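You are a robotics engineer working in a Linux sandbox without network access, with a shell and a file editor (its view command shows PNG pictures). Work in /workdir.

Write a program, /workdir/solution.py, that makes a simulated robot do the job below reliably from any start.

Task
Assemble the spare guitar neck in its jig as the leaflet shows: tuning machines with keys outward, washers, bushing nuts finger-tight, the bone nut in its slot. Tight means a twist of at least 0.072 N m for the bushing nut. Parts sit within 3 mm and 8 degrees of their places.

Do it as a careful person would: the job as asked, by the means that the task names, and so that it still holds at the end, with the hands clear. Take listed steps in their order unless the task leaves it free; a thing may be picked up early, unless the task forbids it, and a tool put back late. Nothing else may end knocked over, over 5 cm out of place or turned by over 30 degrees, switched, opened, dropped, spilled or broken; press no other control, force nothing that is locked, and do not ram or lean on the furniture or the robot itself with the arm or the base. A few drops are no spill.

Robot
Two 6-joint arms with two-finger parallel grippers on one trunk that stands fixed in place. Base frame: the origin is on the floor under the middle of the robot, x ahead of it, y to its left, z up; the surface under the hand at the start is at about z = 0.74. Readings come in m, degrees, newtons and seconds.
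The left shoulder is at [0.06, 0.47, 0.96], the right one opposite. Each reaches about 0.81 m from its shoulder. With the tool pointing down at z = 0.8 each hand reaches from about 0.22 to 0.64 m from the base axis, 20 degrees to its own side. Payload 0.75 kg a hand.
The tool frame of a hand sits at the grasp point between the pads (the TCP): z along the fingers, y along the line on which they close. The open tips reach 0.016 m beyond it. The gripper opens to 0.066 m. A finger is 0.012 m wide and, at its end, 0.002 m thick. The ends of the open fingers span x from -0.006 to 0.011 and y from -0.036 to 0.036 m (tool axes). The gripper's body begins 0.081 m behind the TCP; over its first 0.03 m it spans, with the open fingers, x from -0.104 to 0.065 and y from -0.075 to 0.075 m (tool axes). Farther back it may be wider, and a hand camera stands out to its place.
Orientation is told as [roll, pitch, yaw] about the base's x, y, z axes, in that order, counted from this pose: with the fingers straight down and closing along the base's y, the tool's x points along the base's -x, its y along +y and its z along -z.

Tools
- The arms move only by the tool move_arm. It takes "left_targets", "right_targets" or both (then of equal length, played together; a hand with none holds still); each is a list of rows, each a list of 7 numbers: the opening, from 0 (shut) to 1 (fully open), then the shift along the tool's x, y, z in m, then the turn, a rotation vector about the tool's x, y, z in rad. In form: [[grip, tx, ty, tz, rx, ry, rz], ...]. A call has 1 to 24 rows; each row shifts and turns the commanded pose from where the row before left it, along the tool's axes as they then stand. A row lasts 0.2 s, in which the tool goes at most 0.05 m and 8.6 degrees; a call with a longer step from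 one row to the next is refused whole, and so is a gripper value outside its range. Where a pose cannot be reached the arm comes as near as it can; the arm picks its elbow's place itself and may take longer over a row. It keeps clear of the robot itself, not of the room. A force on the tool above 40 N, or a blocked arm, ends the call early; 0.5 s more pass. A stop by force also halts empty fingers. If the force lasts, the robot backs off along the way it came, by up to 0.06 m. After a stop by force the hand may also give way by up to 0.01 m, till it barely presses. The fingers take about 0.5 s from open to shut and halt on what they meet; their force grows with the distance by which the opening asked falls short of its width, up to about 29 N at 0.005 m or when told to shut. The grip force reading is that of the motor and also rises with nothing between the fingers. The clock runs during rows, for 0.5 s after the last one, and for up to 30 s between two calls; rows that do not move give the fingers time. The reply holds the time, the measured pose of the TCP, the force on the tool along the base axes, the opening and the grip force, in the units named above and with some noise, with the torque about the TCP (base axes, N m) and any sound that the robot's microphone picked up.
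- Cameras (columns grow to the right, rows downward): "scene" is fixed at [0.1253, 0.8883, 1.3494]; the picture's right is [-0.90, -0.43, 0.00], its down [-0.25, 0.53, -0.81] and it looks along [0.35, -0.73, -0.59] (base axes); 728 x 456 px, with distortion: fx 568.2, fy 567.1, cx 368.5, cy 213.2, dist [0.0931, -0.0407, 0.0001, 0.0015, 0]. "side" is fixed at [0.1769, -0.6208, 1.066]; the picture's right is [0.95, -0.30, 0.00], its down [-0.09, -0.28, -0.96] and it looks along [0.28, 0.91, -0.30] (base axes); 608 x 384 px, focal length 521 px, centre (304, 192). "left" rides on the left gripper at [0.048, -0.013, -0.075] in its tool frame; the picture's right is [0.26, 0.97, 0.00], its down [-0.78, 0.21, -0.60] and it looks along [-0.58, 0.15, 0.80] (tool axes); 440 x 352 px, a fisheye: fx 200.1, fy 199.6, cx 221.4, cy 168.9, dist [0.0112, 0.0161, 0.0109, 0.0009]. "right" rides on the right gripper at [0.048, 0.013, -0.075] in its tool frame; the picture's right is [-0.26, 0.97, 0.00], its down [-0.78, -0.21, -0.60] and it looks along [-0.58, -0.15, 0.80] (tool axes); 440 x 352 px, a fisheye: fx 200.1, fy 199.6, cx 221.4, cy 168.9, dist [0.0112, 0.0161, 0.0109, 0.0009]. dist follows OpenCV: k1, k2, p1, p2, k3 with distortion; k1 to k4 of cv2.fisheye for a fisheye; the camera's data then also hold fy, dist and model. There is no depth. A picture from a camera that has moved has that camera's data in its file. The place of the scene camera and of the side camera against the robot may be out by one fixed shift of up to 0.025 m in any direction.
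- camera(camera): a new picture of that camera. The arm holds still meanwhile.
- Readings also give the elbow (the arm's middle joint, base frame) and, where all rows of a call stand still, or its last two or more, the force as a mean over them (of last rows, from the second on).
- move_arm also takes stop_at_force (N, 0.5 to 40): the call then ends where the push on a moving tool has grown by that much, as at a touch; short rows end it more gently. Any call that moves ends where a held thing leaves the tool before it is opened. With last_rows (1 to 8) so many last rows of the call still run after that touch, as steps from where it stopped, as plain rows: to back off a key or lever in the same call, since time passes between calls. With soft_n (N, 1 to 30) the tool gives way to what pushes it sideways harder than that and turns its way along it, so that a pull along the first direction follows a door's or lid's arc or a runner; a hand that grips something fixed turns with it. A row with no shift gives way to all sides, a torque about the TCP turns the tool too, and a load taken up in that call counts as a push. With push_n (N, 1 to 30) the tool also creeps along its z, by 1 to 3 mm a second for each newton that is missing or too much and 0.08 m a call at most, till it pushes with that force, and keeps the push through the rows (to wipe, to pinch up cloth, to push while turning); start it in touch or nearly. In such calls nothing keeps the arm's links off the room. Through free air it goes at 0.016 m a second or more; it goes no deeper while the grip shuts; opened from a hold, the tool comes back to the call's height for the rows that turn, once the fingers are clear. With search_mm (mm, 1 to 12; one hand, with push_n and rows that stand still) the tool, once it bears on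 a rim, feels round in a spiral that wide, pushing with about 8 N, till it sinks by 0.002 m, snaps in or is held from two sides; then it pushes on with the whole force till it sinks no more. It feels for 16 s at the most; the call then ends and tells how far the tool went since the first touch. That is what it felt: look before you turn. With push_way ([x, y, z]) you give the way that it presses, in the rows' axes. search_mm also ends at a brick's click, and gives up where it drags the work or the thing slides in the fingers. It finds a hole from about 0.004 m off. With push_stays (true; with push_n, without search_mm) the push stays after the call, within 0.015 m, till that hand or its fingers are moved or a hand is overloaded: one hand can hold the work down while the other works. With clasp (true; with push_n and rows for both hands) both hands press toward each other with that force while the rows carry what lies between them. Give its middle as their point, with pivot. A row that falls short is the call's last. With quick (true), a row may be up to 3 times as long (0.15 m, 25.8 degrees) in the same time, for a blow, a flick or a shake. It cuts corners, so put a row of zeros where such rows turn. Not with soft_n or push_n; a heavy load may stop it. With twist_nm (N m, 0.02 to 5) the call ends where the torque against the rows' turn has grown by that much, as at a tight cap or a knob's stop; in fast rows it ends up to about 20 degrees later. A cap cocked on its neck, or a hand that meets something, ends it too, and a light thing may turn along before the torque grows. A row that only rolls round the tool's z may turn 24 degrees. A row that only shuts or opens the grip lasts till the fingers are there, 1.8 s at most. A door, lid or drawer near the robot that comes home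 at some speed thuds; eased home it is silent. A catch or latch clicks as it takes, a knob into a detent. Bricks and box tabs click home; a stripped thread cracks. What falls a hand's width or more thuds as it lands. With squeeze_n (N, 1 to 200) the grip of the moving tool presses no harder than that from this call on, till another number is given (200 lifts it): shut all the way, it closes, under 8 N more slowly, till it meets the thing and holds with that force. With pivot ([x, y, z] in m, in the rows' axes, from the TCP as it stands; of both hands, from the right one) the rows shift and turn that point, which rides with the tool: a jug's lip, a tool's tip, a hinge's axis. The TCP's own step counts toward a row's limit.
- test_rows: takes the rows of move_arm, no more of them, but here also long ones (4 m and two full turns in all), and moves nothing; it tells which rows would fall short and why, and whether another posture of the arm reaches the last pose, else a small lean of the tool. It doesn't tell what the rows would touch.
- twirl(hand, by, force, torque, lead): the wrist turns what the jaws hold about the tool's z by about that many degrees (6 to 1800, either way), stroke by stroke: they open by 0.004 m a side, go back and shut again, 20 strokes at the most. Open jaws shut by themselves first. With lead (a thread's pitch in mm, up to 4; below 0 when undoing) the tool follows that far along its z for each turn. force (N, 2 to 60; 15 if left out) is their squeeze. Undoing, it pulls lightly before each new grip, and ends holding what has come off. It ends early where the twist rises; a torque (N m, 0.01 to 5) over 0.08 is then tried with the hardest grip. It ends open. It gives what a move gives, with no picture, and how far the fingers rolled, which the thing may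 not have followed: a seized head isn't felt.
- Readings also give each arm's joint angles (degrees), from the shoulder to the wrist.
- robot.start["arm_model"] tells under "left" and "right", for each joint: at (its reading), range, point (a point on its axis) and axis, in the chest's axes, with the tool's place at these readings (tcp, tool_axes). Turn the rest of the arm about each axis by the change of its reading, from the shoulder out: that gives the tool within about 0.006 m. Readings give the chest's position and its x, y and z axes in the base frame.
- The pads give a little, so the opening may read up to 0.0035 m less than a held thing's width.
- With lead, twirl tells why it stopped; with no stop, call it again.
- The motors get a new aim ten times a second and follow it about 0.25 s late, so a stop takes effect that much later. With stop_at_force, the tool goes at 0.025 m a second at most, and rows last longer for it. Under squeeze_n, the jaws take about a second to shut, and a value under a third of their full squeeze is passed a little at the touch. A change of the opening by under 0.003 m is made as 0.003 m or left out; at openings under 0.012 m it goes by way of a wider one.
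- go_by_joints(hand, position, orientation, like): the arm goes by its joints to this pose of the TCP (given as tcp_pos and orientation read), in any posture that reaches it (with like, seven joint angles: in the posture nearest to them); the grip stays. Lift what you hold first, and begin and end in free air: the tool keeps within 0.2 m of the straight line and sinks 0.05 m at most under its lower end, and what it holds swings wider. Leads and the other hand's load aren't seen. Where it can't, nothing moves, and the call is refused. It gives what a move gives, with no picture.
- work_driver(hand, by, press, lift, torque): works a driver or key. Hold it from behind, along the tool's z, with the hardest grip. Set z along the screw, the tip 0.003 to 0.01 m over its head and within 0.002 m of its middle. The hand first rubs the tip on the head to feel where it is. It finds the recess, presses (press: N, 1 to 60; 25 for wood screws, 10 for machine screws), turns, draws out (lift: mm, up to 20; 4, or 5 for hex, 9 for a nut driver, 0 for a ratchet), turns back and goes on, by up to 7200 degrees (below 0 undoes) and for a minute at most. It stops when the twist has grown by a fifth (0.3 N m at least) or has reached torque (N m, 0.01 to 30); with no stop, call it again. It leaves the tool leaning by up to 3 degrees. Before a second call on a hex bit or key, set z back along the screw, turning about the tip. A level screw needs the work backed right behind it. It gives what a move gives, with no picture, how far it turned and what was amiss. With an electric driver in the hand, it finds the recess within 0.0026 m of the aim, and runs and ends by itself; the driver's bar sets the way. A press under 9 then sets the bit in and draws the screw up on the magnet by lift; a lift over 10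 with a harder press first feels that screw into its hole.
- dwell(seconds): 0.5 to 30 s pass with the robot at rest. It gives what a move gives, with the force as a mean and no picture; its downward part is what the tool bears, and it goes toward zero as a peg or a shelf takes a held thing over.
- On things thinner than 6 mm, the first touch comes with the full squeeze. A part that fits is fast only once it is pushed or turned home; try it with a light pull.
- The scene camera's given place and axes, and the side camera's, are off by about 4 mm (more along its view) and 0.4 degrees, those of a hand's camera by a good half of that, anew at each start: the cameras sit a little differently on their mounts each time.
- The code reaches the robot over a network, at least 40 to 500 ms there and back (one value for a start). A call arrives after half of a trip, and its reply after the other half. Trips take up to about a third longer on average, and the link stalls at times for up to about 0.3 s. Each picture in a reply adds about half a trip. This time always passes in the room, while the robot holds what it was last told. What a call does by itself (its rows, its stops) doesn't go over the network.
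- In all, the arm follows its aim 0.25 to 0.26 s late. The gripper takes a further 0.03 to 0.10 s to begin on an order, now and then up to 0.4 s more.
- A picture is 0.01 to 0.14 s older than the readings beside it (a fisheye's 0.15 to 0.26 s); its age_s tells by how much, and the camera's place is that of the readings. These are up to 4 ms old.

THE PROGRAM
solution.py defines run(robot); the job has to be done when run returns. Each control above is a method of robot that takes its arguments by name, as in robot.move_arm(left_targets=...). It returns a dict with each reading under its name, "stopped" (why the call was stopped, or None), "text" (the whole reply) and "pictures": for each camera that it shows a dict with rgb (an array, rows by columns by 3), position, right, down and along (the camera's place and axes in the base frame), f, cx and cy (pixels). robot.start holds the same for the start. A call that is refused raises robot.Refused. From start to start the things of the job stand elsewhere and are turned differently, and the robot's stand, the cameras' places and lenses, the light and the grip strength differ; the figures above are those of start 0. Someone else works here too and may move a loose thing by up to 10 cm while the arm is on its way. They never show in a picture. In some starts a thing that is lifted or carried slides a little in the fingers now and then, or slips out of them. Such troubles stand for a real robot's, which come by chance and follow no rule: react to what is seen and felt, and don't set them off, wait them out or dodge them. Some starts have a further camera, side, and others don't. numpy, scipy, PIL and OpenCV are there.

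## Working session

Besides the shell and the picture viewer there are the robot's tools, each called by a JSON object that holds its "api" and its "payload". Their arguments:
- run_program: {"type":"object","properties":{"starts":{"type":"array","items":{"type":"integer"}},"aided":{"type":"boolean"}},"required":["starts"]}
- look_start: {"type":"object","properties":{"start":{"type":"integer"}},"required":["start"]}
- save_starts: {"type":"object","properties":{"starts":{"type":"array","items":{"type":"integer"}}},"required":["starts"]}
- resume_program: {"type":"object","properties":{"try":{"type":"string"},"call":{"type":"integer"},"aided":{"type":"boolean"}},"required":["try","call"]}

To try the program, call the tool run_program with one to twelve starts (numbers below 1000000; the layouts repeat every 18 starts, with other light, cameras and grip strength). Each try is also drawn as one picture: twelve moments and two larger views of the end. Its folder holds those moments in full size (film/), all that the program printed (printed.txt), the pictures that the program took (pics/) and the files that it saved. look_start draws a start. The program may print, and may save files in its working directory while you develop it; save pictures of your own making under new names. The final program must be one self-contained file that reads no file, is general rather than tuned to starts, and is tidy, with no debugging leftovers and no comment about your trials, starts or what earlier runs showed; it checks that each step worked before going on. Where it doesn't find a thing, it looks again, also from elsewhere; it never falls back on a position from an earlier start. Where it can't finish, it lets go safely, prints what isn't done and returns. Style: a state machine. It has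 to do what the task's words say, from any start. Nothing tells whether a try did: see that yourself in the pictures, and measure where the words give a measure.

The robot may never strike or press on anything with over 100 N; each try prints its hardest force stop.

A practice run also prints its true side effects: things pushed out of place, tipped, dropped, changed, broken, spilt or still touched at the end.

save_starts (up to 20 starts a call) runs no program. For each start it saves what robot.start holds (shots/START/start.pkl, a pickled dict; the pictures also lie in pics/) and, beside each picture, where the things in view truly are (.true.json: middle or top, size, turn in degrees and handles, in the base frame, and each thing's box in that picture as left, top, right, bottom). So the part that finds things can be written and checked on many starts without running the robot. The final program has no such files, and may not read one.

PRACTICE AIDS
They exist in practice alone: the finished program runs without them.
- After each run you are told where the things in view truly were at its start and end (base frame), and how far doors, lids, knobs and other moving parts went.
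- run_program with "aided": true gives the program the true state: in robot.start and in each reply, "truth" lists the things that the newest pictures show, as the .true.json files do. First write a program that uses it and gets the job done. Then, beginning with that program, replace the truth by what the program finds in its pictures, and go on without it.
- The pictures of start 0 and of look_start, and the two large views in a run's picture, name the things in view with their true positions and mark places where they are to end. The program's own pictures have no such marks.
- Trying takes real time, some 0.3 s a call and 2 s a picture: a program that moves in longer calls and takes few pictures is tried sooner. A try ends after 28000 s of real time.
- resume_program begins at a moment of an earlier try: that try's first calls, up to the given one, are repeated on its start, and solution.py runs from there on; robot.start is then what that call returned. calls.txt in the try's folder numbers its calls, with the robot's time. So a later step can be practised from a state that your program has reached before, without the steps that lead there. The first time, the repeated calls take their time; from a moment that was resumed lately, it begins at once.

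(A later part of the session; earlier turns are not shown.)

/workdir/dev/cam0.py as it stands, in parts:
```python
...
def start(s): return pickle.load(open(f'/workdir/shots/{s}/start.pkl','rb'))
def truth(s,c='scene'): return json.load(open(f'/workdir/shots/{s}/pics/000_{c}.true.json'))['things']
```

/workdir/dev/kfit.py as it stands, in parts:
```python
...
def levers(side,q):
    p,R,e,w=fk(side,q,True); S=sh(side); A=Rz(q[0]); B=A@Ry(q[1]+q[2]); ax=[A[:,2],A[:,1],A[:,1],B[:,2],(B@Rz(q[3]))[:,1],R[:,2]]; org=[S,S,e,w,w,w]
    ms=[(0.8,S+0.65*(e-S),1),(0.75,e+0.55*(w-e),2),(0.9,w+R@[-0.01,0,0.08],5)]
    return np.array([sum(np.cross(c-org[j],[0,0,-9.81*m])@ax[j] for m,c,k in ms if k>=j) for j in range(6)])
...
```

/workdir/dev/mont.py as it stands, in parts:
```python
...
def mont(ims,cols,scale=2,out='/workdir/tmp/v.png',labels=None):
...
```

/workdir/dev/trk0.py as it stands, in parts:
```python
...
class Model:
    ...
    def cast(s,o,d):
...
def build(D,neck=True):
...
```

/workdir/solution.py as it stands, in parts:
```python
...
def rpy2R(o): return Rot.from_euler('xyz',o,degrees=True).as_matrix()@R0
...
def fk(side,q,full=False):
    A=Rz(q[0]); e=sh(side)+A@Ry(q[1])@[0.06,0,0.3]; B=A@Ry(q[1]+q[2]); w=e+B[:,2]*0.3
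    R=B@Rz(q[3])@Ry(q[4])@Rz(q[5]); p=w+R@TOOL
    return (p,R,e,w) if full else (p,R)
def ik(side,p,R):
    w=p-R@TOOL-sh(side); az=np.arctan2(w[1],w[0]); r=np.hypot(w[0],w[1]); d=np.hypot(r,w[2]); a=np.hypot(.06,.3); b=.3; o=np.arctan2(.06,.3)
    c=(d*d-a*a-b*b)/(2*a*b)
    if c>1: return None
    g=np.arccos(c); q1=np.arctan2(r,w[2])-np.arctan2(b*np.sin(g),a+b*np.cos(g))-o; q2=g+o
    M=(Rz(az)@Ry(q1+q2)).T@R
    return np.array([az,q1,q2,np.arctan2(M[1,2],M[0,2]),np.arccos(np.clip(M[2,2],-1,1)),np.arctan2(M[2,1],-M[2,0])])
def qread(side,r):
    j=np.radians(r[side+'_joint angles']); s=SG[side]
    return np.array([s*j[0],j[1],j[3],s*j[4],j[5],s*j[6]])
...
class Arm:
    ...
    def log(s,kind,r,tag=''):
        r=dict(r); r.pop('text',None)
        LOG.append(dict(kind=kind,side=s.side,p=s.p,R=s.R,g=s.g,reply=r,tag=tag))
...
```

View /workdir/tmp/v.png

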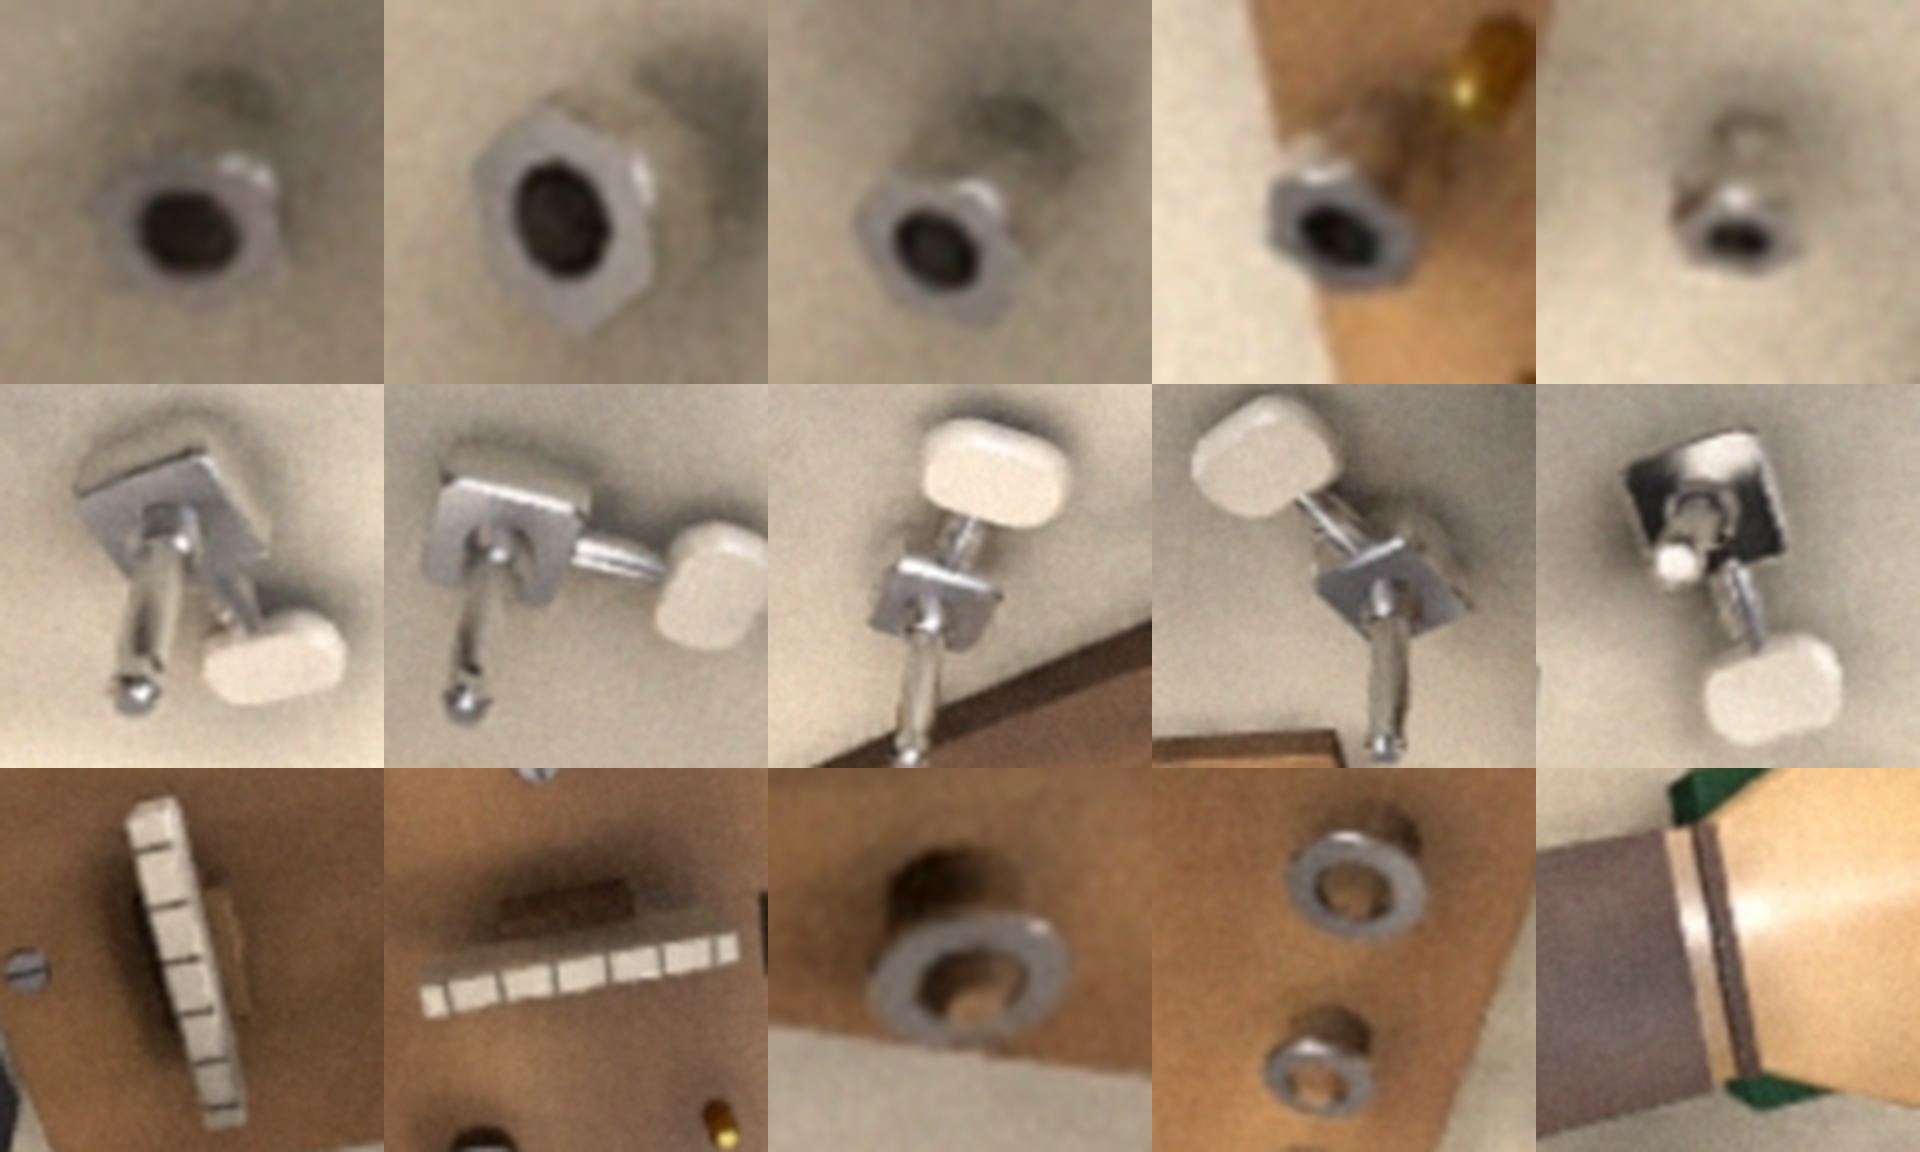

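```bash
cd /workdir
python3 - <<'E'
import sys; sys.path.insert(0,'/workdir/dev')
from cam0 import *; from kin0 import *; from trk0 import loadcams
from scipy.optimize import least_squares
np.set_printoptions(precision=3,suppress=True,linewidth=200)
st=start(0); m=st['arm_model']
print(st.keys()); print(m['left'].keys() if isinstance(m['left'],dict) else type(m['left']))
print(json.dumps(m['left'])[:1500]); print(json.dumps(m['right'])[:900])
for s in (5,8,13,1013): 
    st=start(s); print(s,[ (fk(sd,qread(sd,st))[0]-st[sd+'_tcp_pos'])*1000 for sd in('left','right')],st['chest position'])
print(json.dumps(truth(0))[:2500])
# lag data
import pickle
from kfit import levers
rows=[]
for run in ['006_start0','006_start20']:
    L=pickle.load(open(f'/workdir/runs/{run}/log.pkl','rb'))
    for side in('left','right'):
        prev=None; D=[]
        for e in L:
            if e['side']==side and e['kind'] in('move','sync'):
                qc=ik(side,e['p'],e['R']); r=e['reply']; q=ik(side,np.array(r[side+'_tcp_pos']),rpy2R(r[side+'_orientation']))
                if q is None or qc is None: prev=None; continue
                if prev is not None: D.append((np.degrees(q-qc),np.degrees(qc-prev),levers(side,q)))
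                prev=qc
        lag,dq,tau=map(np.array,zip(*D))
        for j in range(6):
            k=abs(dq[:,j])>2.5; d=np.sign(dq[k,j]); A=np.c_[np.ones(k.sum()),tau[k,j],-d,-d*abs(tau[k,j])]
            if j in(0,): A=A[:,[0,2]]
            x=np.linalg.lstsq(A,lag[k,j],rcond=None)[0]; print(run,side,j,k.sum(),x,'rms %.3f'%np.std(A@x-lag[k,j]),'tau',tau[k,j].min().round(2),tau[k,j].max().round(2))
E
```

```text
dict_keys(['stopped', 'text', 'clock', 'left_tcp_pos', 'left_orientation', 'left_ft_force', 'left_wrist_torque', 'left_gripper_width', 'left_gripper_force', 'left_joint angles', 'left_elbow', 'right_tcp_pos', 'right_orientation', 'right_ft_force', 'right_wrist_torque', 'right_gripper_width', 'right_gripper_force', 'right_joint angles', 'right_elbow', 'chest position', 'chest axes', 'pictures', 'arm_model'])
dict_keys(['at', 'range', 'point', 'axis', 'slides', 'tcp', 'tool_axes'])
{"at": [39.84, 4.77, 0.0, 83.35, 0.05, 93.08, 39.63], "range": [[-175.0, 175.0], [-104.0, 70.0], [0.0, 0.0], [2.0, 178.0], [-175.0, 175.0], [-105.0, 126.0], [-175.0, 175.0]], "point": [[0.06, 0.47, -0.048], [0.06, 0.47, 0.0], [0.06, 0.47, 0.0], [0.1247, 0.416, 0.294], [0.2782, 0.2879, 0.3006], [0.3549, 0.2239, 0.3039], [0.3532, 0.2252, 0.1992]], "axis": [[0.0, 0.0, -1.0], [0.6407, 0.7678, 0.0], [0.0, 0.0, 0.0], [0.6407, 0.7678, 0.0], [-0.7674, 0.6403, -0.0329], [0.6407, 0.7678, -0.0008], [0.0165, -0.0127, 0.9998]], "slides": [false, false, false, false, false, false, false], "tcp": [0.3517, 0.2265, 0.1042], "tool_axes": [[-0.9999, 0.0028, 0.0158], [0.003, 0.9999, 0.0127], [-0.0157, 0.0127, -0.9998]]}
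{"at": [56.36, 37.33, 0.0, 47.02, 0.07, 97.13, 55.88], "range": [[-175.0, 175.0], [-104.0, 70.0], [0.0, 0.0], [2.0, 178.0], [-175.0, 175.0], [-105.0, 126.0], [-175.0, 175.0]], "point": [[0.06, -0.47, -0.0481], [0.06, -0.47, 0.0], [0.06, -0.47, 0.0], [0.187, -0.2791, 0.2024], [0.2973, -0.1134, 0.2221], [0.3524, -0.0306, 0.232], [0.3508, -0.0327, 0.1273]], "axis": [[0.0, 0.0, 1.0], [-0.8326, 0.5539, 0.0], [0.0, 0.0, 0.0], [-0.8326, 0.5539, 0.0], [0.5512, 0.8285, 0.0985], [-0.8326, 0.5538, 0.0012], [-0.0153, -0.0208, -0.9997]], "slides": [false, false, false, false, false, false, false], "tcp": [0.3494, -0.0347, 0.0323], "tool_axes": [[-0.9999, -0.0076, 0.0147], [-0.0079, 0.9998, -0.0207], [-0.0146, -0.0208, -0.9997]]}
5 [array([ 0.485, -0.039, -0.138]), array([0.334, 0.21 , 0.302])] [0.0001, 0.0001, 0.9599]
8 [array([ 0.065, -0.271, -0.354]), array([ 0.042,  0.481, -0.005])] [-0.0, 0.0, 0.9601]
13 [array([ 0.017, -0.152, -0.155]), array([ 0.34 ,  0.049, -0.222])] [0.0001, 0.0, 0.9602]
1013 [array([ 0.293, -0.188,  0.637]), array([ 0.368,  0.171, -0.115])] [0.0003, 0.0001, 0.9599]
[{"name": "guitar neck", "centre": [0.633, 0.215, 0.775], "size": [0.661, 0.078, 0.025], "yaw": -90.0, "tilt": 0, "foot_top_z": [0.762, 0.787], "box": [119, 118, 370, 335]}, {"name": "tuning machine", "centre": [0.39, 0.483, 0.76], "size": [0.022, 0.048, 0.041], "yaw": 97.0, "tilt": 0, "foot_top_z": [0.74, 0.781], "box": [303, 342, 341, 375]}, {"name": "washer", "centre": [0.383, 0.117, 0.749], "size": [0.016, 0.016, 0.002], "yaw": -96.0, "tilt": 0, "foot_top_z": [0.748, 0.75], "box": [424, 212, 432, 217]}, {"name": "tuning machine", "centre": [0.358, 0.346, 0.76], "size": [0.022, 0.048, 0.041], "yaw": -98.0, "tilt": 0, "foot_top_z": [0.74, 0.781], "box": [372, 289, 405, 317]}, {"name": "washer",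 "centre": [0.375, 0.076, 0.749], "size": [0.016, 0.016, 0.002], "yaw": -71.0, "tilt": 0, "foot_top_z": [0.748, 0.75], "box": [436, 201, 444, 206]}, {"name": "tuning machine", "centre": [0.436, 0.217, 0.76], "size": [0.022, 0.048, 0.041], "yaw": 27.0, "tilt": 0, "foot_top_z": [0.74, 0.781], "box": [370, 217, 384, 249]}, {"name": "washer", "centre": [0.403, 0.043, 0.757], "size": [0.016, 0.016, 0.002], "yaw": -90.0, "tilt": 0, "foot_top_z": [0.756, 0.758], "box": [428, 185, 437, 190]}, {"name": "tuning machine", "centre": [0.403, 0.398, 0.76], "size": [0.022, 0.048, 0.041], "yaw": -80.0, "tilt": 0, "foot_top_z": [0.74, 0.781], "box": [327, 301, 362, 329]}, {"name": "washer", "centre": [0.403, 0.007, 0.757], "size": [0.016, 0.016, 0.002], "yaw": -90.0, "tilt": 0, "foot_top_z": [0.756, 0.758], "box": [435, 176, 443, 181]}, {"name": "tuning machine", "centre": [0.433, 0.559, 0.76], "size": [0.022, 0.048, 0.041], "yaw": -110.0, "tilt": 0, "foot_top_z": [0.74, 0.781], "box": [244, 382, 279, 418]}, {"name": "washer", "centre": [0.363, -0.029, 0.749], "size": [0.016, 0.016, 0.002], "yaw": -91.0, "tilt": 0, "foot_top_z": [0.748, 0.75]}, {"name": "tuning machine", "centre": [0.347, 0.27, 0.76], "size": [0.022, 0.048, 0.041], "yaw": -62.0, "tilt": 0, "foot_top_z": [0.74, 0.781], "box": [399, 256, 431, 281]}, {"name": "washer", "centre": [0.403, -0.065, 0.757], "size": [0.016, 0.016, 0.002], "yaw": -90.0, "tilt": 0, "foot_top_z": [0.756, 0.758]}, {"name": "bone nut", "centre": [0.383, -0.103, 0.76], "size": [0.005, 0.042, 0.01], "yaw": -90.0, "tilt": 0, "foot_top_z": [0.755, 0.764], "box": [456, 149, 478, 158]}, {"name": "bushing nut", "centre": [0.364, 0.44, 0.746], "size": [0.013, 0.011, 0.012], "yaw": 124.0, "tilt": 0, "foot_top_z": [0.74, 0.752], "box": [351, 341, 359, 353
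006_start0 left 0 18 [-0.05  0.18] rms 0.157 tau 0.0 0.0
006_start0 left 1 15 [-0.36  0.17  0.26  0.06] rms 0.159 tau 4.49 10.2
006_start0 left 2 18 [ 1.06 -0.05 -0.06  0.14] rms 0.318 tau 2.86 4.13
006_start0 left 3 6 [ 0.23 -1.23  0.06  1.86] rms 0.046 tau -0.25 0.39
006_start0 left 4 17 [-0.12  0.46  0.16 -0.59] rms 0.288 tau -0.05 0.55
006_start0 left 5 23 [-0.13 -2.01  0.37 -4.57] rms 0.186 tau -0.05 0.05
006_start0 right 0 15 [-0.25  0.24] rms 0.168 tau 0.0 0.0
006_start0 right 1 13 [0.36 0.14 0.6  0.02] rms 0.279 tau 4.4 10.33
006_start0 right 2 12 [ 0.98 -0.25  2.38 -0.46] rms 0.372 tau 2.38 4.26
006_start0 right 3 10 [-0.    0.89 -0.19  2.2 ] rms 0.280 tau -0.37 0.32
006_start0 right 4 13 [ 0.2  -0.24  0.05  0.59] rms 0.246 tau -0.29 0.5
006_start0 right 5 20 [ -0.17  -7.68   0.55 -13.36] rms 0.319 tau -0.06 0.03
006_start20 left 0 18 [-0.05  0.17] rms 0.155 tau 0.0 0.0
006_start20 left 1 15 [0.33 0.08 0.18 0.07] rms 0.122 tau 4.52 10.21
006_start20 left 2 18 [-0.3   0.37 -0.06  0.15] rms 0.239 tau 2.86 4.13
006_start20 left 3 6 [0.19 0.12 0.04 0.43] rms 0.043 tau -0.25 0.39
006_start20 left 4 17 [-0.13  0.33  0.09 -0.1 ] rms 0.216 tau -0.04 0.54
006_start20 left 5 23 [-0.18  3.13  0.35  0.77] rms 0.230 tau -0.05 0.05
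006_start20 right 0 15 [-0.23  0.28] rms 0.143 tau 0.0 0.0
006_start20 right 1 13 [-0.07  0.21  0.74  0.  ] rms 0.325 tau 4.38 10.35
006_start20 right 2 12 [ 2.79 -0.74  4.16 -0.91] rms 0.507 tau 2.37 4.26
006_start20 right 3 10 [-0.04 -0.43 -0.    2.26] rms 0.310 tau -0.37 0.32
006_start20 right 4 13 [0.29 0.08 0.05 0.37] rms 0.333 tau -0.29 0.5
006_start20 right 5 20 [ -0.2  -12.46   0.54 -21.46] rms 0.299 tau -0.06 0.03
```

```bash
mkdir -p /workdir/src /workdir/exp; cd /workdir; cat > src/a_geometry.py <<'E'
"""Assemble the spare guitar neck in its jig.

Lengths are in millimetres and poses are 4 x 4 matrices. The world frame is the jig's: its origin lies on the
table under the middle of the pocket plate, y points to the heel's cradle and z up.
"""
import itertools

import cv2
import numpy as np
from scipy.spatial.transform import Rotation

X, Y, Z = np.eye(3)


class Trouble(Exception):
    """A step did not work out; it may be tried again."""


# ---------------------------------------------------------------- poses

def shift(x=0.0, y=0.0, z=0.0):
    pose = np.eye(4)
    pose[:3, 3] = x, y, z
    return pose


def turn(axis, degrees):
    pose = np.eye(4)
    pose[:3, :3] = cv2.Rodrigues(np.radians(degrees) * np.asarray(axis, float))[0]
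    return pose


def inverse(pose):
    result = np.eye(4)
    result[:3, :3] = pose[:3, :3].T
    result[:3, 3] = -pose[:3, 3] @ pose[:3, :3]
    return result


def carry(pose, points):
    return np.asarray(points, float) @ pose[:3, :3].T + pose[:3, 3]


def nudge(pose, step):
    """Shift a pose and turn it about its own origin; the six numbers are along the outer axes."""
    result = pose.copy()
    result[:3, :3] = cv2.Rodrigues(np.asarray(step[3:], float))[0] @ pose[:3, :3]
    result[:3, 3] += step[:3]
    return result


def step_between(start, end):
    """The step with which nudge takes start to end."""
    return np.r_[end[:3, 3] - start[:3, 3], Rotation.from_matrix(end[:3, :3] @ start[:3, :3].T).as_rotvec()]


def heading(pose):
    return np.degrees(np.arctan2(pose[1, 0], pose[0, 0]))


def tilt_of(pose):
    return np.degrees(np.arccos(np.clip(pose[2, 2], -1, 1)))


def wrap(degrees, period=360.0):
    return (degrees + period / 2) % period - period / 2


def upright(x, y, z, yaw=0.0):
    return shift(x, y, z) @ turn(Z, yaw)


def pointing(yaw, lean):
    """A tool that points down and, by lean degrees, toward yaw. The fingers close across that way."""
    return turn(Z, yaw) @ turn(Y, 180 - lean)


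def norm(vectors):
    return np.linalg.norm(vectors, axis=-1)


# ---------------------------------------------------------------- pictures

class Picture:
    """One picture with its lens and the pose of its camera."""

    def __init__(self, data):
        self.image = np.asarray(data['rgb'], np.float32)
        self.focal = np.array([data['f'], data.get('fy', data['f'])])
        self.centre = np.array([data['cx'], data['cy']]) - 0.5
        self.fisheye = data.get('model') == 'fisheye'
        self.distortion = data.get('dist', [0.0] * 5)
        self.pose = shift(*1000 * np.array(data['position']))
        self.pose[:3, :3] = Rotation.from_matrix(np.array([data['right'], data['down'], data['along']]).T).as_matrix()
        rows, columns = np.indices(self.image.shape[:2])
        self.clear = np.hypot(columns - self.centre[0], rows - self.centre[1]) < (
            1.11 * self.focal[0] if self.fisheye else np.inf)
        self.gain = self._gain()

    @property
    def eye(self):
        return self.pose[:3, 3]

    def _gain(self):
        """Logarithm of the exposure and colour cast, read off the pale table."""
        pixels = self.image[::3, ::3].reshape(-1, 3)
        logs = np.log(pixels + 8)
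        warmth, light = logs[:, 0] - logs[:, 2], logs.mean(1)
        pale = (light > np.percentile(light, 60)) & (warmth > -0.1) & (warmth < 0.42) & (pixels.max(1) < 250)
        if pale.sum() < 100:
            return np.zeros(3)
        pale &= (warmth >= np.percentile(warmth[pale], 30)) & (light >= np.percentile(light[pale], 30))
        return np.median(logs[pale], 0) - COLOURS['table']

    def _bend(self, angle):
        k, square = self.distortion, angle * angle
        return 1 + square * (k[0] + square * (k[1] + square * (k[2] + square * k[3])))

    def project(self, points, pose=None):
        pose = self.pose if pose is None else pose
        local = (np.asarray(points, float) - pose[:3, 3]) @ pose[:3, :3]
        if self.fisheye:
            radius = norm(local[..., :2]) + 1e-9
            angle = np.arctan2(radius, local[..., 2])
            return local[..., :2] * (angle * self._bend(angle) / radius)[..., None] * self.focal + self.centre
        flat = np.clip(local[..., :2] / np.maximum(local[..., 2:], 1e-6), -1, 1)
        square = (flat * flat).sum(-1, keepdims=True)
        return flat * (1 + square * (self.distortion[0] + square * self.distortion[1])) * self.focal + self.centre

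    def rays(self, pixels):
        """Directions of sight through pixels of a hand's camera."""
        flat = (np.asarray(pixels, float) - self.centre) / self.focal
        radius = norm(flat) + 1e-9
        angle = radius
        for _ in range(5):
            angle = radius / self._bend(np.minimum(angle, 1.5))
        local = np.concatenate([flat * (np.sin(angle) / radius)[..., None], np.cos(angle)[..., None]], -1)
        return local @ self.pose[:3, :3].T

    def on_level(self, pixels, height):
        rays = self.rays(pixels)
        return self.eye + rays * ((height - self.eye[2]) / rays[..., 2:])

    def read(self, pixels):
        """Colours at pixels, in an array of their shape."""
        flat = np.asarray(pixels, np.float32).reshape(-1, 2)
        padded = np.resize(flat, (-(-len(flat) // 512), 512, 2))
        colours = cv2.remap(self.image, padded, None, cv2.INTER_CUBIC, borderMode=cv2.BORDER_REPLICATE)
        return np.maximum(colours.reshape(-1, 3)[:len(flat)], 0).reshape(np.shape(pixels)[:-1] + (3,))

    def balance(self, colours):
        """Logarithms of colours, freed from exposure and cast."""
        return np.log(colours + 8) - self.gain

    def shows(self, pixels, border=3):
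        height, width = self.clear.shape
        columns, rows = np.rint(pixels[..., 0]).astype(int), np.rint(pixels[..., 1]).astype(int)
        inside = (columns >= border) & (columns < width - border) & (rows >= border) & (rows < height - border)
        return inside & self.clear[np.clip(rows, 0, height - 1), np.clip(columns, 0, width - 1)]

    def gradient(self, points, normals, pose=None):
        """How far the image of each point goes along its normal for a step of one mm along x, y and z."""
        pixels = self.project(points, pose)
        return np.stack([((self.project(points + 0.01 * axis, pose) - pixels) * normals).sum(-1) * 100
                         for axis in (X, Y, Z)], -1)


def colour_distance(logs, expected):
    """Squared distance of balanced colours, which forgives shade more than hue."""
    difference = logs - expected
    shade = difference.mean(-1)
    return ((difference - shade[..., None]) ** 2).sum(-1) / 0.16 ** 2 + (shade / 0.55) ** 2


def summit(values, index):
    """Where, between the samples, the peak near index lies in each row of values."""
    rows = np.arange(len(index))
    before, peak, after = values[rows, index - 1], values[rows, index], values[rows, index + 1]
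    return index + np.clip(0.5 * (before - after) / np.minimum(before - 2 * peak + after, -1e-6), -1, 1)
E
cat > src/b_kit.py <<'E'


# ---------------------------------------------------------------- the kit's shapes

COLOURS = {name: np.log(np.array(rgb) + 8.0) for name, rgb in dict(
    table=(215, 205, 180), jig=(135, 90, 60), board=(180, 120, 65), plate=(58, 84, 138), maple=(238, 192, 118),
    rosewood=(78, 52, 46), felt=(36, 92, 52), hole=(60, 52, 48), plank=(125, 85, 45)).items()}

POSTS = [(x, y) for x in (23.0, -23.0) for y in (40.0, 0.0, -40.0)]
PLATE_TOP, POCKET_FLOOR, POCKET_HALF = 22.0, 19.0, 10.3
BOARD_TOP = 7.7
REST_TOP = 22.0
HEAD_THICKNESS = 12.8
NECK_SEATED = shift(z=29.4)


def rectangle(x0, x1, y0, y1):
    return np.array([[x0, y0], [x1, y0], [x1, y1], [x0, y1]], float)


def circle(radius, count=12):
    angles = np.arange(count) * 2 * np.pi / count
    return radius * np.c_[np.cos(angles), np.sin(angles)]


class Prism:
    """An upright convex prism; a pit is one that is cut into the top of its host."""

    def __init__(self, outline, bottom, top, material, edges='', host=None):
        self.outline, self.bottom, self.top = np.asarray(outline, float), bottom, top
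        self.material, self.host = material, host
        sides = np.roll(self.outline, -1, 0) - self.outline
        walls = np.c_[sides[:, 1], -sides[:, 0], np.zeros(len(sides))] / norm(sides)[:, None]
        self.normals = np.r_[[Z, -Z], walls]
        self.levels = np.r_[top, -bottom, (walls[:, :2] * self.outline).sum(1)]
        self.upper, self.lower = (np.c_[self.outline, np.full(len(sides), level)] for level in (top, bottom))
        pairs = {'t': (self.upper, np.roll(self.upper, -1, 0)), 'b': (self.lower, np.roll(self.lower, -1, 0)),
                 'v': (self.lower, self.upper)}
        self.edges = [edge for kind in edges for edge in zip(*pairs[kind])]

    def crossing(self, eye, rays):
        """Distance and face at which each ray enters, and the same where it leaves."""
        slope = rays @ self.normals.T
        distance = (self.levels - self.normals @ eye) / np.where(np.abs(slope) < 1e-12, 1e-12, slope)
        entries, exits = np.where(slope < 0, distance, -np.inf), np.where(slope >= 0, distance, np.inf)
        return entries.max(1), entries.argmax(1), exits.min(1), exits.argmin(1)


class Body:
    """A rigid thing made of prisms, with points strewn along the edges by which it is tracked."""

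    def __init__(self, prisms):
        self.prisms, self.pose = prisms, np.eye(4)
        points, ways = [np.zeros((0, 3))], [np.zeros((0, 3))]
        for start, end in (edge for prism in prisms for edge in prism.edges):
            count = int(np.ceil(norm(end - start)))
            points.append(start + (end - start) * (np.arange(count)[:, None] + 0.5) / count)
            ways.append(np.tile((end - start) / count, (count, 1)))
        self.points, self.ways = np.concatenate(points), np.concatenate(ways)


def make_jig():
    plate = Prism(rectangle(-40, 40, -62, 62), 10, PLATE_TOP, 'plate', 'tbv')
    pocket = rectangle(-POCKET_HALF, POCKET_HALF, -POCKET_HALF, POCKET_HALF)
    return Body([Prism(rectangle(-42, 42, -79.8, 582.2), 0, 10, 'jig', 'tbv'), plate,
                 Prism(rectangle(-40, 40, 511, 560.5), 10, 29.4, 'felt', 'tbv'),
                 Prism(rectangle(-40, -32.7, 511, 560.5), 29.4, 42.6, 'jig', 'tbv'),
                 Prism(rectangle(32.7, 40, 511, 560.5), 29.4, 42.6, 'jig', 'tbv')]
                + [Prism(pocket + post, POCKET_FLOOR, PLATE_TOP, 'plate', 'tb', plate) for post in POSTS])


def make_board():
    return Body([Prism(rectangle(-40, 40, -145, 145), 0, BOARD_TOP, 'board', 'tbv')])


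def make_neck():
    """The neck's origin lies under the headstock, in the middle of its six holes."""
    half = [(25.5, -83.4), (38.2, -66.2), (38.2, 57.3), (21.8, 89.8)]
    head = Prism([(0, -90.2)] + half + [(-x, y) for x, y in half[::-1]], 0, HEAD_THICKNESS, 'maple', 'tb')
    fretboard = [(21, 100.2), (27.7, 570.7), (-27.7, 570.7), (-21, 100.2)]
    return Body([head, Prism(fretboard, 19, 23.5, 'rosewood', 't'), Prism(fretboard, 6, 19, 'maple')]
                + [Prism(circle(4.78) + post, 0, HEAD_THICKNESS, 'hole', 't', head) for post in POSTS])


def make_rest():
    return Body([Prism(rectangle(-33, 33, 60, 87), 0, REST_TOP, 'felt'),
                 Prism(rectangle(-33, 33, 510, 540), 0, REST_TOP, 'felt'),
                 Prism(rectangle(-21, 21, 85, 515), 0, 6, 'plank')])


def trace(bodies, eye, rays):
    """Number of the face that each ray meets (0 for the table), its colour and its distance."""
    distance = np.where(rays[:, 2] < -1e-3, eye[2] / np.maximum(-rays[:, 2], 1e-3), np.inf)
    face, colour = np.zeros(len(rays), int), np.tile(COLOURS['table'], (len(rays), 1))
    numbers = {}
    for body in bodies:
        local_eye, local_rays = carry(inverse(body.pose), eye), rays @ body.pose[:3, :3]
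        for prism in body.prisms:
            numbers[prism] = number = 32 * (len(numbers) + 1)
            if prism.host is None:
                near, entry, far, _ = prism.crossing(local_eye, local_rays)
                met = (near < far) & (near > 0) & (near < distance)
                distance[met], face[met] = near[met], number + entry[met]
                colour[met] = COLOURS[prism.material] - 0.45 * (entry[met, None] > 0)
            else:
                over = np.flatnonzero(face == numbers[prism.host])
                near, entry, far, way_out = prism.crossing(local_eye, local_rays[over])
                met = (near < far) & (entry == 0)
                face[over[met]] = number + way_out[met] * (prism.material != 'hole')
                colour[over[met]] = COLOURS[prism.material] - 0.2 - 0.6 * (way_out[met, None] > 1)
    return face, colour, distance


def visible_edges(picture, bodies, spacing=5.0, room=3.0):
    """Points on the bodies' edges that the picture should show well, with the colours on either side."""
    points = np.concatenate([carry(body.pose, body.points) for body in bodies])
    ways = np.concatenate([body.ways @ body.pose[:3, :3].T for body in bodies])
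    owner = np.concatenate([np.full(len(body.points), index) for index, body in enumerate(bodies)])
    pixels = picture.project(points)
    along = picture.project(points + ways) - pixels
    length = norm(along) + 1e-9
    chosen = np.diff(np.floor(np.cumsum(np.minimum(length, spacing)) / spacing), prepend=-1) > 0
    chosen &= picture.shows(pixels, 5)
    points, owner, pixels = points[chosen], owner[chosen], pixels[chosen]
    normals = along[chosen, ::-1] / length[chosen, None] * [-1, 1]
    across = np.array([-room, -room / 2, -0.15, 0.15, room / 2, room])
    rays = picture.rays(pixels[:, None] + across[:, None] * normals[:, None]).reshape(-1, 3)
    face, colour, distance = trace(bodies, picture.eye, rays)
    face, colour, distance = face.reshape(-1, 6), colour.reshape(-1, 6, 3), distance.reshape(-1, 6)
    good = (face[:, :3] == face[:, 2:3]).all(1) & (face[:, 3:] == face[:, 3:4]).all(1) & (face[:, 2] != face[:, 3])
    good &= np.abs(colour[:, 1] - colour[:, 4]).max(1) > 0.1
    good &= np.abs(distance[:, 2:4].min(1) - norm(points - picture.eye)) < 5
    return points[good], owner[good], pixels[good], normals[good], colour[good, 1], colour[good, 4]


def match_edges(picture, pixels, normals, before, after, reach):
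    """How far along its normal each edge is found, and how much that is to be trusted."""
    across = np.arange(-reach - 3, reach + 3.01, 0.5)
    line = pixels[:, None] + across[:, None] * normals[:, None]
    sideways = 1.5 * (normals[:, ::-1] * [1, -1])[:, None]
    profile = (picture.read(line - sideways) + picture.read(line) + picture.read(line + sideways)) / 3
    logs = picture.balance(profile)

    def mean(values, offsets):
        return sum(values[:, 6 + offset:len(across) - 6 + offset] for offset in offsets) / len(offsets)

    first, second = mean(logs, (-5, -4, -3)), mean(logs, (3, 4, 5))
    likeness = np.exp(-0.25 * (colour_distance(first, before[:, None]) + colour_distance(second, after[:, None])))
    change = (after - before)[:, None]
    likeness *= np.clip(((second - first) * change).sum(2) / (change ** 2).sum(2) / 0.6, 0, 1)
    way = np.exp(after) - np.exp(before)
    slope = ((mean(profile, (1, 2)) - mean(profile, (-2, -1))) * (way / norm(way)[:, None])[:, None]).sum(2)
    inner, places = slope[:, 1:-1], across[7:-7]
    peaks = (inner > slope[:, :-2]) & (inner >= slope[:, 2:]) & (inner > 4)
    score = peaks * likeness[:, 1:-1] * np.sqrt(np.maximum(inner, 0)) * np.exp(-0.5 * (places / (0.8 * reach)) ** 2)
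    best, rows = score.argmax(1) + 1, np.arange(len(pixels))
    trust = np.minimum(1, 2 * likeness[rows, best]) * np.clip(slope[rows, best] / 25, 0.1, 1)
    trust *= (score.max(1) > 0) & (likeness[rows, best] > 0.12)
    return across[6] + 0.5 * summit(slope, best), trust


def align(picture, bodies, covariance):
    """Move the camera and the bodies, whose steps have this covariance, till their edges lie on the picture's.

    Returns the steps, the information that the picture gave on them and the share of each body's edges that fit.
    """
    starts = [picture.pose] + [body.pose for body in bodies]
    prior = np.linalg.inv(covariance + 1e-12 * np.eye(len(covariance)))
    steps, reach, rounds = np.zeros(len(prior)), None, 0
    while rounds < 2:
        points, owner, pixels, normals, before, after = visible_edges(picture, bodies)
        if len(points) < 12:
            return steps, 0 * prior, [(0, 0)] * len(bodies)
        slope = picture.gradient(points, normals)
        jacobian = np.hstack([-slope, -np.cross(points - picture.eye, slope)]
                             + [np.c_[slope, np.cross(points - body.pose[:3, 3], slope)] * (owner == index)[:, None]
                                for index, body in enumerate(bodies)])
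        spread = np.percentile(np.sqrt(((jacobian @ covariance) * jacobian).sum(1)), 90)
        reach = np.clip(round(3 * spread), 3, 30) if reach is None else max(round(0.6 * reach), 3)
        rounds += reach == 3
        found, trust = match_edges(picture, pixels, normals, before, after, reach)
        change = np.zeros(len(prior))
        for scale in np.geomspace(reach, max(0.5, reach / 6), 8):
            weights = trust / (1 + ((found - jacobian @ change) / scale) ** 2) ** 2 / scale ** 2
            information = jacobian.T @ (jacobian * weights[:, None])
            change = np.linalg.solve(information + prior, jacobian.T @ (weights * found) - prior @ steps)
        steps = steps + change
        for index, thing in enumerate([picture] + bodies):
            thing.pose = nudge(starts[index], steps[6 * index:6 * index + 6])
    fits = (trust > 0) & (np.abs(found - jacobian @ change) < 0.8)
    return steps, information, [(fits[owner == index].sum(), (owner == index).sum()) for index in range(len(bodies))]


def search_body(picture, body, height, yaws, area, cell=4.0):
    """Slide and turn the body's colours, seen from above, over the picture: (score, pose) of the best place."""
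    grid = np.stack(np.meshgrid(np.arange(area[0], area[1], cell), np.arange(area[2], area[3], cell), [height],
                                indexing='ij'), -1)[:, :, 0]
    pixels = picture.project(grid)
    logs, seen = picture.balance(picture.read(pixels)), picture.shows(pixels)
    solids = sorted((prism for prism in body.prisms if prism.host is None), key=lambda prism: prism.top)
    materials = ['table'] + sorted({prism.material for prism in solids})
    likeness = [np.where(seen, np.exp(-0.25 * colour_distance(logs, COLOURS[name])), 0.3).astype(np.float32)
                for name in materials]
    corners = np.concatenate([prism.upper for prism in solids])
    middle = (corners.min(0) + corners.max(0)) / 2 * [1, 1, 0]
    best = (-1.0, None)
    for yaw in yaws:
        pose = turn(Z, yaw) @ shift(*-middle)
        half = np.ceil(np.abs(carry(pose, corners)[:, :2]).max(0) / cell).astype(int) + 4
        labels = np.zeros(2 * half + 1, np.uint8)
        for prism in solids:
            outline = np.rint(16 * (carry(pose, prism.upper)[:, :2] / cell + half)[:, ::-1]).astype(np.int32)
            cv2.fillConvexPoly(labels, outline, materials.index(prism.material), shift=4)
        masks = [(labels == 0) & (cv2.dilate(labels, np.ones((7, 7))) > 0)]
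        masks += [labels == index for index in range(1, len(materials))]
        shares = np.sqrt([mask.sum() for mask in masks])
        score = sum(cv2.filter2D(layer, -1, mask.astype(np.float32) / max(share, 1), borderType=cv2.BORDER_CONSTANT)
                    for layer, mask, share in zip(likeness, masks, shares)) / shares.sum()
        if score.max() > best[0]:
            place = grid[np.unravel_index(score.argmax(), score.shape)]
            best = (float(score.max()), shift(place[0], place[1], body.pose[2, 3]) @ pose)
    return best
E
cat > build.py <<'E'
import sys,glob
parts=[open(f).read() for f in sorted(glob.glob('/workdir/src/*.py'))]
out='/workdir/solution.py'
args=sys.argv[1:]
open('/workdir/dev/sol.py','w').write(''.join(parts))
if args!=['lib']:
    if args and args!=['final']: parts+=['\n\n'+open('/workdir/exp/hooks.py').read()]+['\n\n'+open(a).read() for a in args if a!='dev']
    open(out,'w').write(''.join(parts)); compile(''.join(parts),out,'exec')
E
python3 build.py lib; cat > tmp/t1.py <<'E'
import sys,time; sys.path.insert(0,'/workdir/dev')
from sol import *; import cam0
for s in list(range(19))+[23,29,36,41,1013]:
    st=cam0.start(s); p=Picture(st['pictures']['scene']); t=time.time()
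    nk=[t for t in cam0.truth(s) if t['name']=='guitar neck'][0]['centre']; o=np.array(nk[:2])*1000-[115.9,240.25]
    jig,board,neck=make_jig(),make_board(),make_neck()
    area=(100,900,-500,700)
    sj,Tj=search_body(p,jig,755,np.arange(-180,180,2),area); y=heading(Tj)
    sj,Tj=search_body(p,jig,755,y+np.arange(-2,2.1,.5),area)
    sb,Tb=search_body(p,board,748,y+np.arange(-10,10.1,2),area)
    sn,Tn=search_body(p,neck,780,y+np.arange(-10,10.1,1),area)
    print(s,'%.1fs'%(time.time()-t),*['| %.2f %6.1f %6.1f %5.1f'%(sc,*(T[:2,3]-o-d),heading(T)) for sc,T,d in((sj,Tj,[0,0]),(sb,Tb,[-134.1,35]),(sn,Tn,[115.9,0]))])
E
python3 tmp/t1.py
```

```text
0 4.5s | 0.70    5.1  -13.9   0.5 | 0.72    5.0   -9.8   0.0 | 0.76    6.6  -14.9  -2.0
1 4.0s | 0.57   25.5   34.1   1.5 | 0.63    9.0    2.2   0.0 | 0.71   22.4    5.3  -3.0
2 4.2s | 0.58    9.1   22.1   0.5 | 0.60    5.0    6.2   0.0 | 0.72   10.8    5.0  -1.0
3 4.1s | 0.60    5.1   26.1   0.5 | 0.56    1.0   -1.8   0.0 | 0.71    6.6   -2.9  -2.0
4 3.8s | 0.60   17.9    6.3   2.5 | 0.65    9.0   -1.8   2.0 | 0.70   18.6   -2.9  -2.0
5 4.9s | 0.63   17.1   18.1   0.5 | 0.67   13.0   10.2   0.0 | 0.69   18.6    1.1  -2.0
6 3.8s | 0.57    1.1   -5.9   0.5 | 0.67    1.0   -1.8   0.0 | 0.63   -1.2   -3.0  -1.0
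7 4.1s | 0.59    9.1    6.1   0.5 | 0.67    9.0    2.2   0.0 | 0.62 -253.8  -26.4  -4.0
8 4.1s | 0.63    5.3   26.1   1.0 | 0.65    3.0   22.2   0.0 | 0.71    4.6    9.1  -2.0
9 4.1s | 0.58   17.9   10.3   2.5 | 0.63    1.0   -9.8  -2.0 | 0.69   10.4  -10.7  -3.0
10 4.2s | 0.61   19.7   38.2   2.0 | 0.65    5.0   26.2   0.0 | 0.71   14.2    9.6  -4.0
11 4.4s | 0.56   14.2   18.5   3.5 | 0.61   -7.0    2.2   0.0 | 0.68    6.6   -6.9  -2.0
12 4.4s | 0.56   41.1   34.1   0.5 | 0.58   25.0   30.2  -2.0 | 0.70   42.1   13.9  -5.0
13 4.7s | 0.56    7.9   38.3   2.5 | 0.60   -5.0   30.2   0.0 | 0.61    4.8    1.0  -1.0
14 4.7s | 0.54    4.7   -5.9  -0.5 | 0.70    5.0   -1.8   0.0 | 0.66   27.9    1.9   5.0
15 4.0s | 0.65   34.2   22.5   3.5 | 0.67   17.0   22.2   0.0 | 0.71   34.4   13.3  -3.0
16 4.0s | 0.67    3.1    6.1   0.5 | 0.68    7.0   -5.8   0.0 | 0.73    8.8  -11.0  -1.0
17 4.2s | 0.62    2.9    2.0   0.0 | 0.64    1.0   -1.8   0.0 | 0.68    3.0    1.0   0.0
18 4.6s | 0.63   -1.1  -22.0   0.0 | 0.72    1.0  -17.8   0.0 | 0.62 -260.2   13.6   4.0
23 4.5s | 0.48   -5.1   26.0   0.0 | 0.56  241.0   22.2   4.0 | 0.70   -1.6    5.3  -3.0
29 4.5s | 0.65    9.5   18.1   1.5 | 0.66    5.0    6.2   0.0 | 0.72    6.8    1.0  -1.0
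36 4.3s | 0.57   20.0   30.4   3.0 | 0.61    1.0    2.2   0.0 | 0.67   11.4    9.1   2.0
41 4.2s | 0.69    2.9   14.0   0.0 | 0.61    5.0   10.2   0.0 | 0.75    7.0    1.0   0.0
1013 4.2s | 0.56    5.5   30.1   1.5 | 0.59    1.0   -1.8   0.0 | 0.71    6.6    9.1  -2.0
```

```bash
cd /workdir; python3 - <<'E'
import re
s=open('src/b_kit.py').read()
i=s.index('def search_body')
s=s[:i]+'''def search_body(picture, body, yaws, area, cell=4.0):
    """Slide and turn the colours of the body's top faces over the picture: score and pose of the best place."""
    grid = np.stack(np.meshgrid(np.arange(area[0], area[1], cell), np.arange(area[2], area[3], cell), [0.0],
                                indexing='ij'), -1)[:, :, 0]
    solids = sorted((prism for prism in body.prisms if prism.host is None and prism.edges), key=lambda p: p.top)
    layers = []
    for height, material in [(-body.pose[2, 3], 'table')] + [(prism.top, prism.material) for prism in solids]:
        pixels = picture.project(grid + (body.pose[2, 3] + height + body.pose[2, 3] * 0) * Z)
        likeness = np.exp(-0.25 * colour_distance(picture.balance(picture.read(pixels)), COLOURS[material]))
        layers.append(np.where(picture.shows(pixels), likeness, 0.3).astype(np.float32))
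    corners = np.concatenate([prism.upper for prism in solids])
    middle = (corners.min(0) + corners.max(0)) / 2 * [1, 1, 0]
    best = (-1.0, None)
    for yaw in yaws:
        pose = turn(Z, yaw) @ shift(*-middle)
        half = np.ceil(np.abs(carry(pose, corners)[:, :2]).max(0) / cell).astype(int) + 4
        labels = np.zeros(2 * half + 1, np.uint8)
        for index, prism in enumerate(solids):
            outline = np.rint(16 * (carry(pose, prism.upper)[:, :2] / cell + half)[:, ::-1]).astype(np.int32)
            cv2.fillConvexPoly(labels, outline, index + 1, shift=4)
        masks = [(labels == 0) & (cv2.dilate(labels, np.ones((7, 7))) > 0)]
        masks += [labels == index + 1 for index in range(len(solids))]
        shares = np.sqrt([mask.sum() for mask in masks])
        score = sum(cv2.filter2D(layer, -1, mask.astype(np.float32) / max(share, 1), borderType=cv2.BORDER_CONSTANT)
                    for layer, mask, share in zip(layers, masks, shares)) / shares.sum()
        if score.max() > best[0]:
            place = grid[np.unravel_index(score.argmax(), score.shape)]
            best = (float(score.max()), shift(place[0], place[1], body.pose[2, 3]) @ pose)
    return best
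'''.replace(' + body.pose[2, 3] * 0','')
open('src/b_kit.py','w').write(s)
E
python3 build.py lib; cat > tmp/t1.py <<'E'
import sys,time; sys.path.insert(0,'/workdir/dev')
from sol import *; import cam0; from mont import mont
ims=[]
for s in list(range(19))+[23,29,36,41,1013]:
    st=cam0.start(s); p=Picture(st['pictures']['scene']); t=time.time(); p.pose=shift(z=-740)@p.pose
    nk=[t for t in cam0.truth(s) if t['name']=='guitar neck'][0]['centre']; o=np.array(nk[:2])*1000-[115.9,240.25]
    jig,board,neck=make_jig(),make_board(),make_neck(); neck.pose=shift(z=22)
    area=(100,900,-500,700)
    sj,Tj=search_body(p,jig,np.arange(-180,180,4),area); y=heading(Tj)
    sj,Tj=search_body(p,jig,y+np.arange(-3,3.1,.5),area)
    sb,Tb=search_body(p,board,y+np.arange(-10,10.1,2),area)
    sn,Tn=search_body(p,neck,y+np.arange(-10,10.1,1),area)
    print(s,'%.1fs'%(time.time()-t),*['| %.2f %6.1f %6.1f %5.1f'%(sc,*(T[:2,3]-o-d),heading(T)) for sc,T,d in((sj,Tj,[0,0]),(sb,Tb,[-134.1,35]),(sn,Tn,[115.9,0]))],p.gain.round(2))
    if s in(7,12,13,18,23,36):
        g=np.stack(np.meshgrid(np.arange(250,800,2.),np.arange(-300,650,2.),[15.],indexing='ij'),-1)[:,:,0]
        ims.append(np.clip(np.exp(p.balance(p.read(p.project(g))))-8,0,255).astype(np.uint8)[...,::-1])
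mont(ims,3,1)
E
python3 tmp/t1.py
```

```text
0 3.6s | 0.70    6.9  -10.0   0.0 | 0.70    5.0  -13.8   0.0 | 0.77    7.0  -19.0   0.0 [-0.17 -0.2  -0.19]
1 3.2s | 0.57   17.1   14.1   0.5 | 0.61   13.0    6.2   0.0 | 0.72   23.2   13.0   1.0 [0.02 0.03 0.04]
2 3.6s | 0.58   10.9   14.0   0.0 | 0.60    9.0   10.2   0.0 | 0.75   11.2   17.0   1.0 [-0.19 -0.19 -0.18]
3 3.5s | 0.60    9.1   10.1   0.5 | 0.56    5.0    2.2   0.0 | 0.73    7.2    5.0   1.0 [-0.09 -0.08 -0.06]
4 3.4s | 0.64   15.3    2.1   1.0 | 0.61   17.0   -1.8   0.0 | 0.75   19.2    5.0   1.0 [0.04 0.02 0.02]
5 3.5s | 0.63   14.9   10.0   0.0 | 0.65   13.0    6.2   0.0 | 0.73   19.2    9.0   1.0 [-0.2  -0.25 -0.24]
6 3.3s | 0.52    2.9   -6.0   0.0 | 0.66    1.0   -5.8   0.0 | 0.63    3.4   -2.9   2.0 [-0.15 -0.15 -0.14]
7 3.2s | 0.57   10.9    6.0   0.0 | 0.65   13.0    2.2   0.0 | 0.60 -252.6  -26.9   2.0 [-0.1  -0.03  0.08]
8 3.1s | 0.64    4.9   18.0   0.0 | 0.62    3.0   14.2   0.0 | 0.75    9.0   17.0   0.0 [-0.19 -0.15 -0.16]
9 3.2s | 0.63    9.1   -1.9   0.5 | 0.61    5.0   -5.8  -2.0 | 0.75   15.0   -3.0   0.0 [-0.18 -0.16 -0.08]
10 3.7s | 0.64   10.9   22.0   0.0 | 0.62    9.0   10.2   0.0 | 0.74   18.8   17.0  -1.0 [-0.03 -0.05 -0.05]
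11 3.4s | 0.62    3.3   10.1   1.0 | 0.58    5.0    6.2   0.0 | 0.74   11.2    9.0   1.0 [-0.1  -0.11 -0.05]
12 3.3s | 0.62   29.1   22.1   0.5 | 0.54   33.0   14.2  -2.0 | 0.74   50.8   21.0  -1.0 [-0.04 -0.08 -0.08]
13 3.3s | 0.57   -0.9   22.1   0.5 | 0.57   -1.0   10.2   0.0 | 0.66    5.2   17.0   1.0 [-0.03 -0.12 -0.2 ]
14 4.2s | 0.56   10.9   -6.0   0.0 | 0.69    9.0   -5.8   0.0 | 0.68   23.6    9.3   3.0 [-0.27 -0.24 -0.22]
15 3.3s | 0.70   23.3   18.1   1.0 | 0.64   25.0   30.2   0.0 | 0.75   39.2   17.0   1.0 [-0.28 -0.29 -0.29]
16 3.4s | 0.69    4.9   -2.0   0.0 | 0.66    7.0   -1.8   0.0 | 0.77    9.0    1.0   0.0 [-0.22 -0.21 -0.17]
17 3.8s | 0.62    2.9    2.0   0.0 | 0.64    1.0   -1.8   0.0 | 0.66    7.0   -3.0   0.0 [-0.14 -0.15 -0.16]
18 3.7s | 0.64    2.9  -18.0   0.0 | 0.72    1.0  -17.8   0.0 | 0.61 -250.7   16.6 -10.0 [-0.25 -0.23 -0.19]
23 3.3s | 0.49   -7.3   14.1  -0.5 | 0.56  241.0   30.2   4.0 | 0.70   -1.6    9.3  -3.0 [-0.16 -0.16 -0.15]
29 3.2s | 0.66    2.9   10.0   0.0 | 0.64    9.0    6.2   0.0 | 0.75    7.0   13.0   0.0 [-0.06 -0.05 -0.02]
36 3.2s | 0.62   11.3   14.1   1.0 | 0.59    9.0    6.2   0.0 | 0.73   19.2   13.0   1.0 [0.04 0.09 0.11]
41 3.2s | 0.68    2.9   10.0   0.0 | 0.61    5.0   10.2   0.0 | 0.75    7.0   13.0   0.0 [-0.14 -0.14 -0.17]
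1013 3.2s | 0.58    2.9   18.0   0.0 | 0.59    1.0    6.2   0.0 | 0.73    7.2   17.0   1.0 [-0.27 -0.23 -0.17]
```

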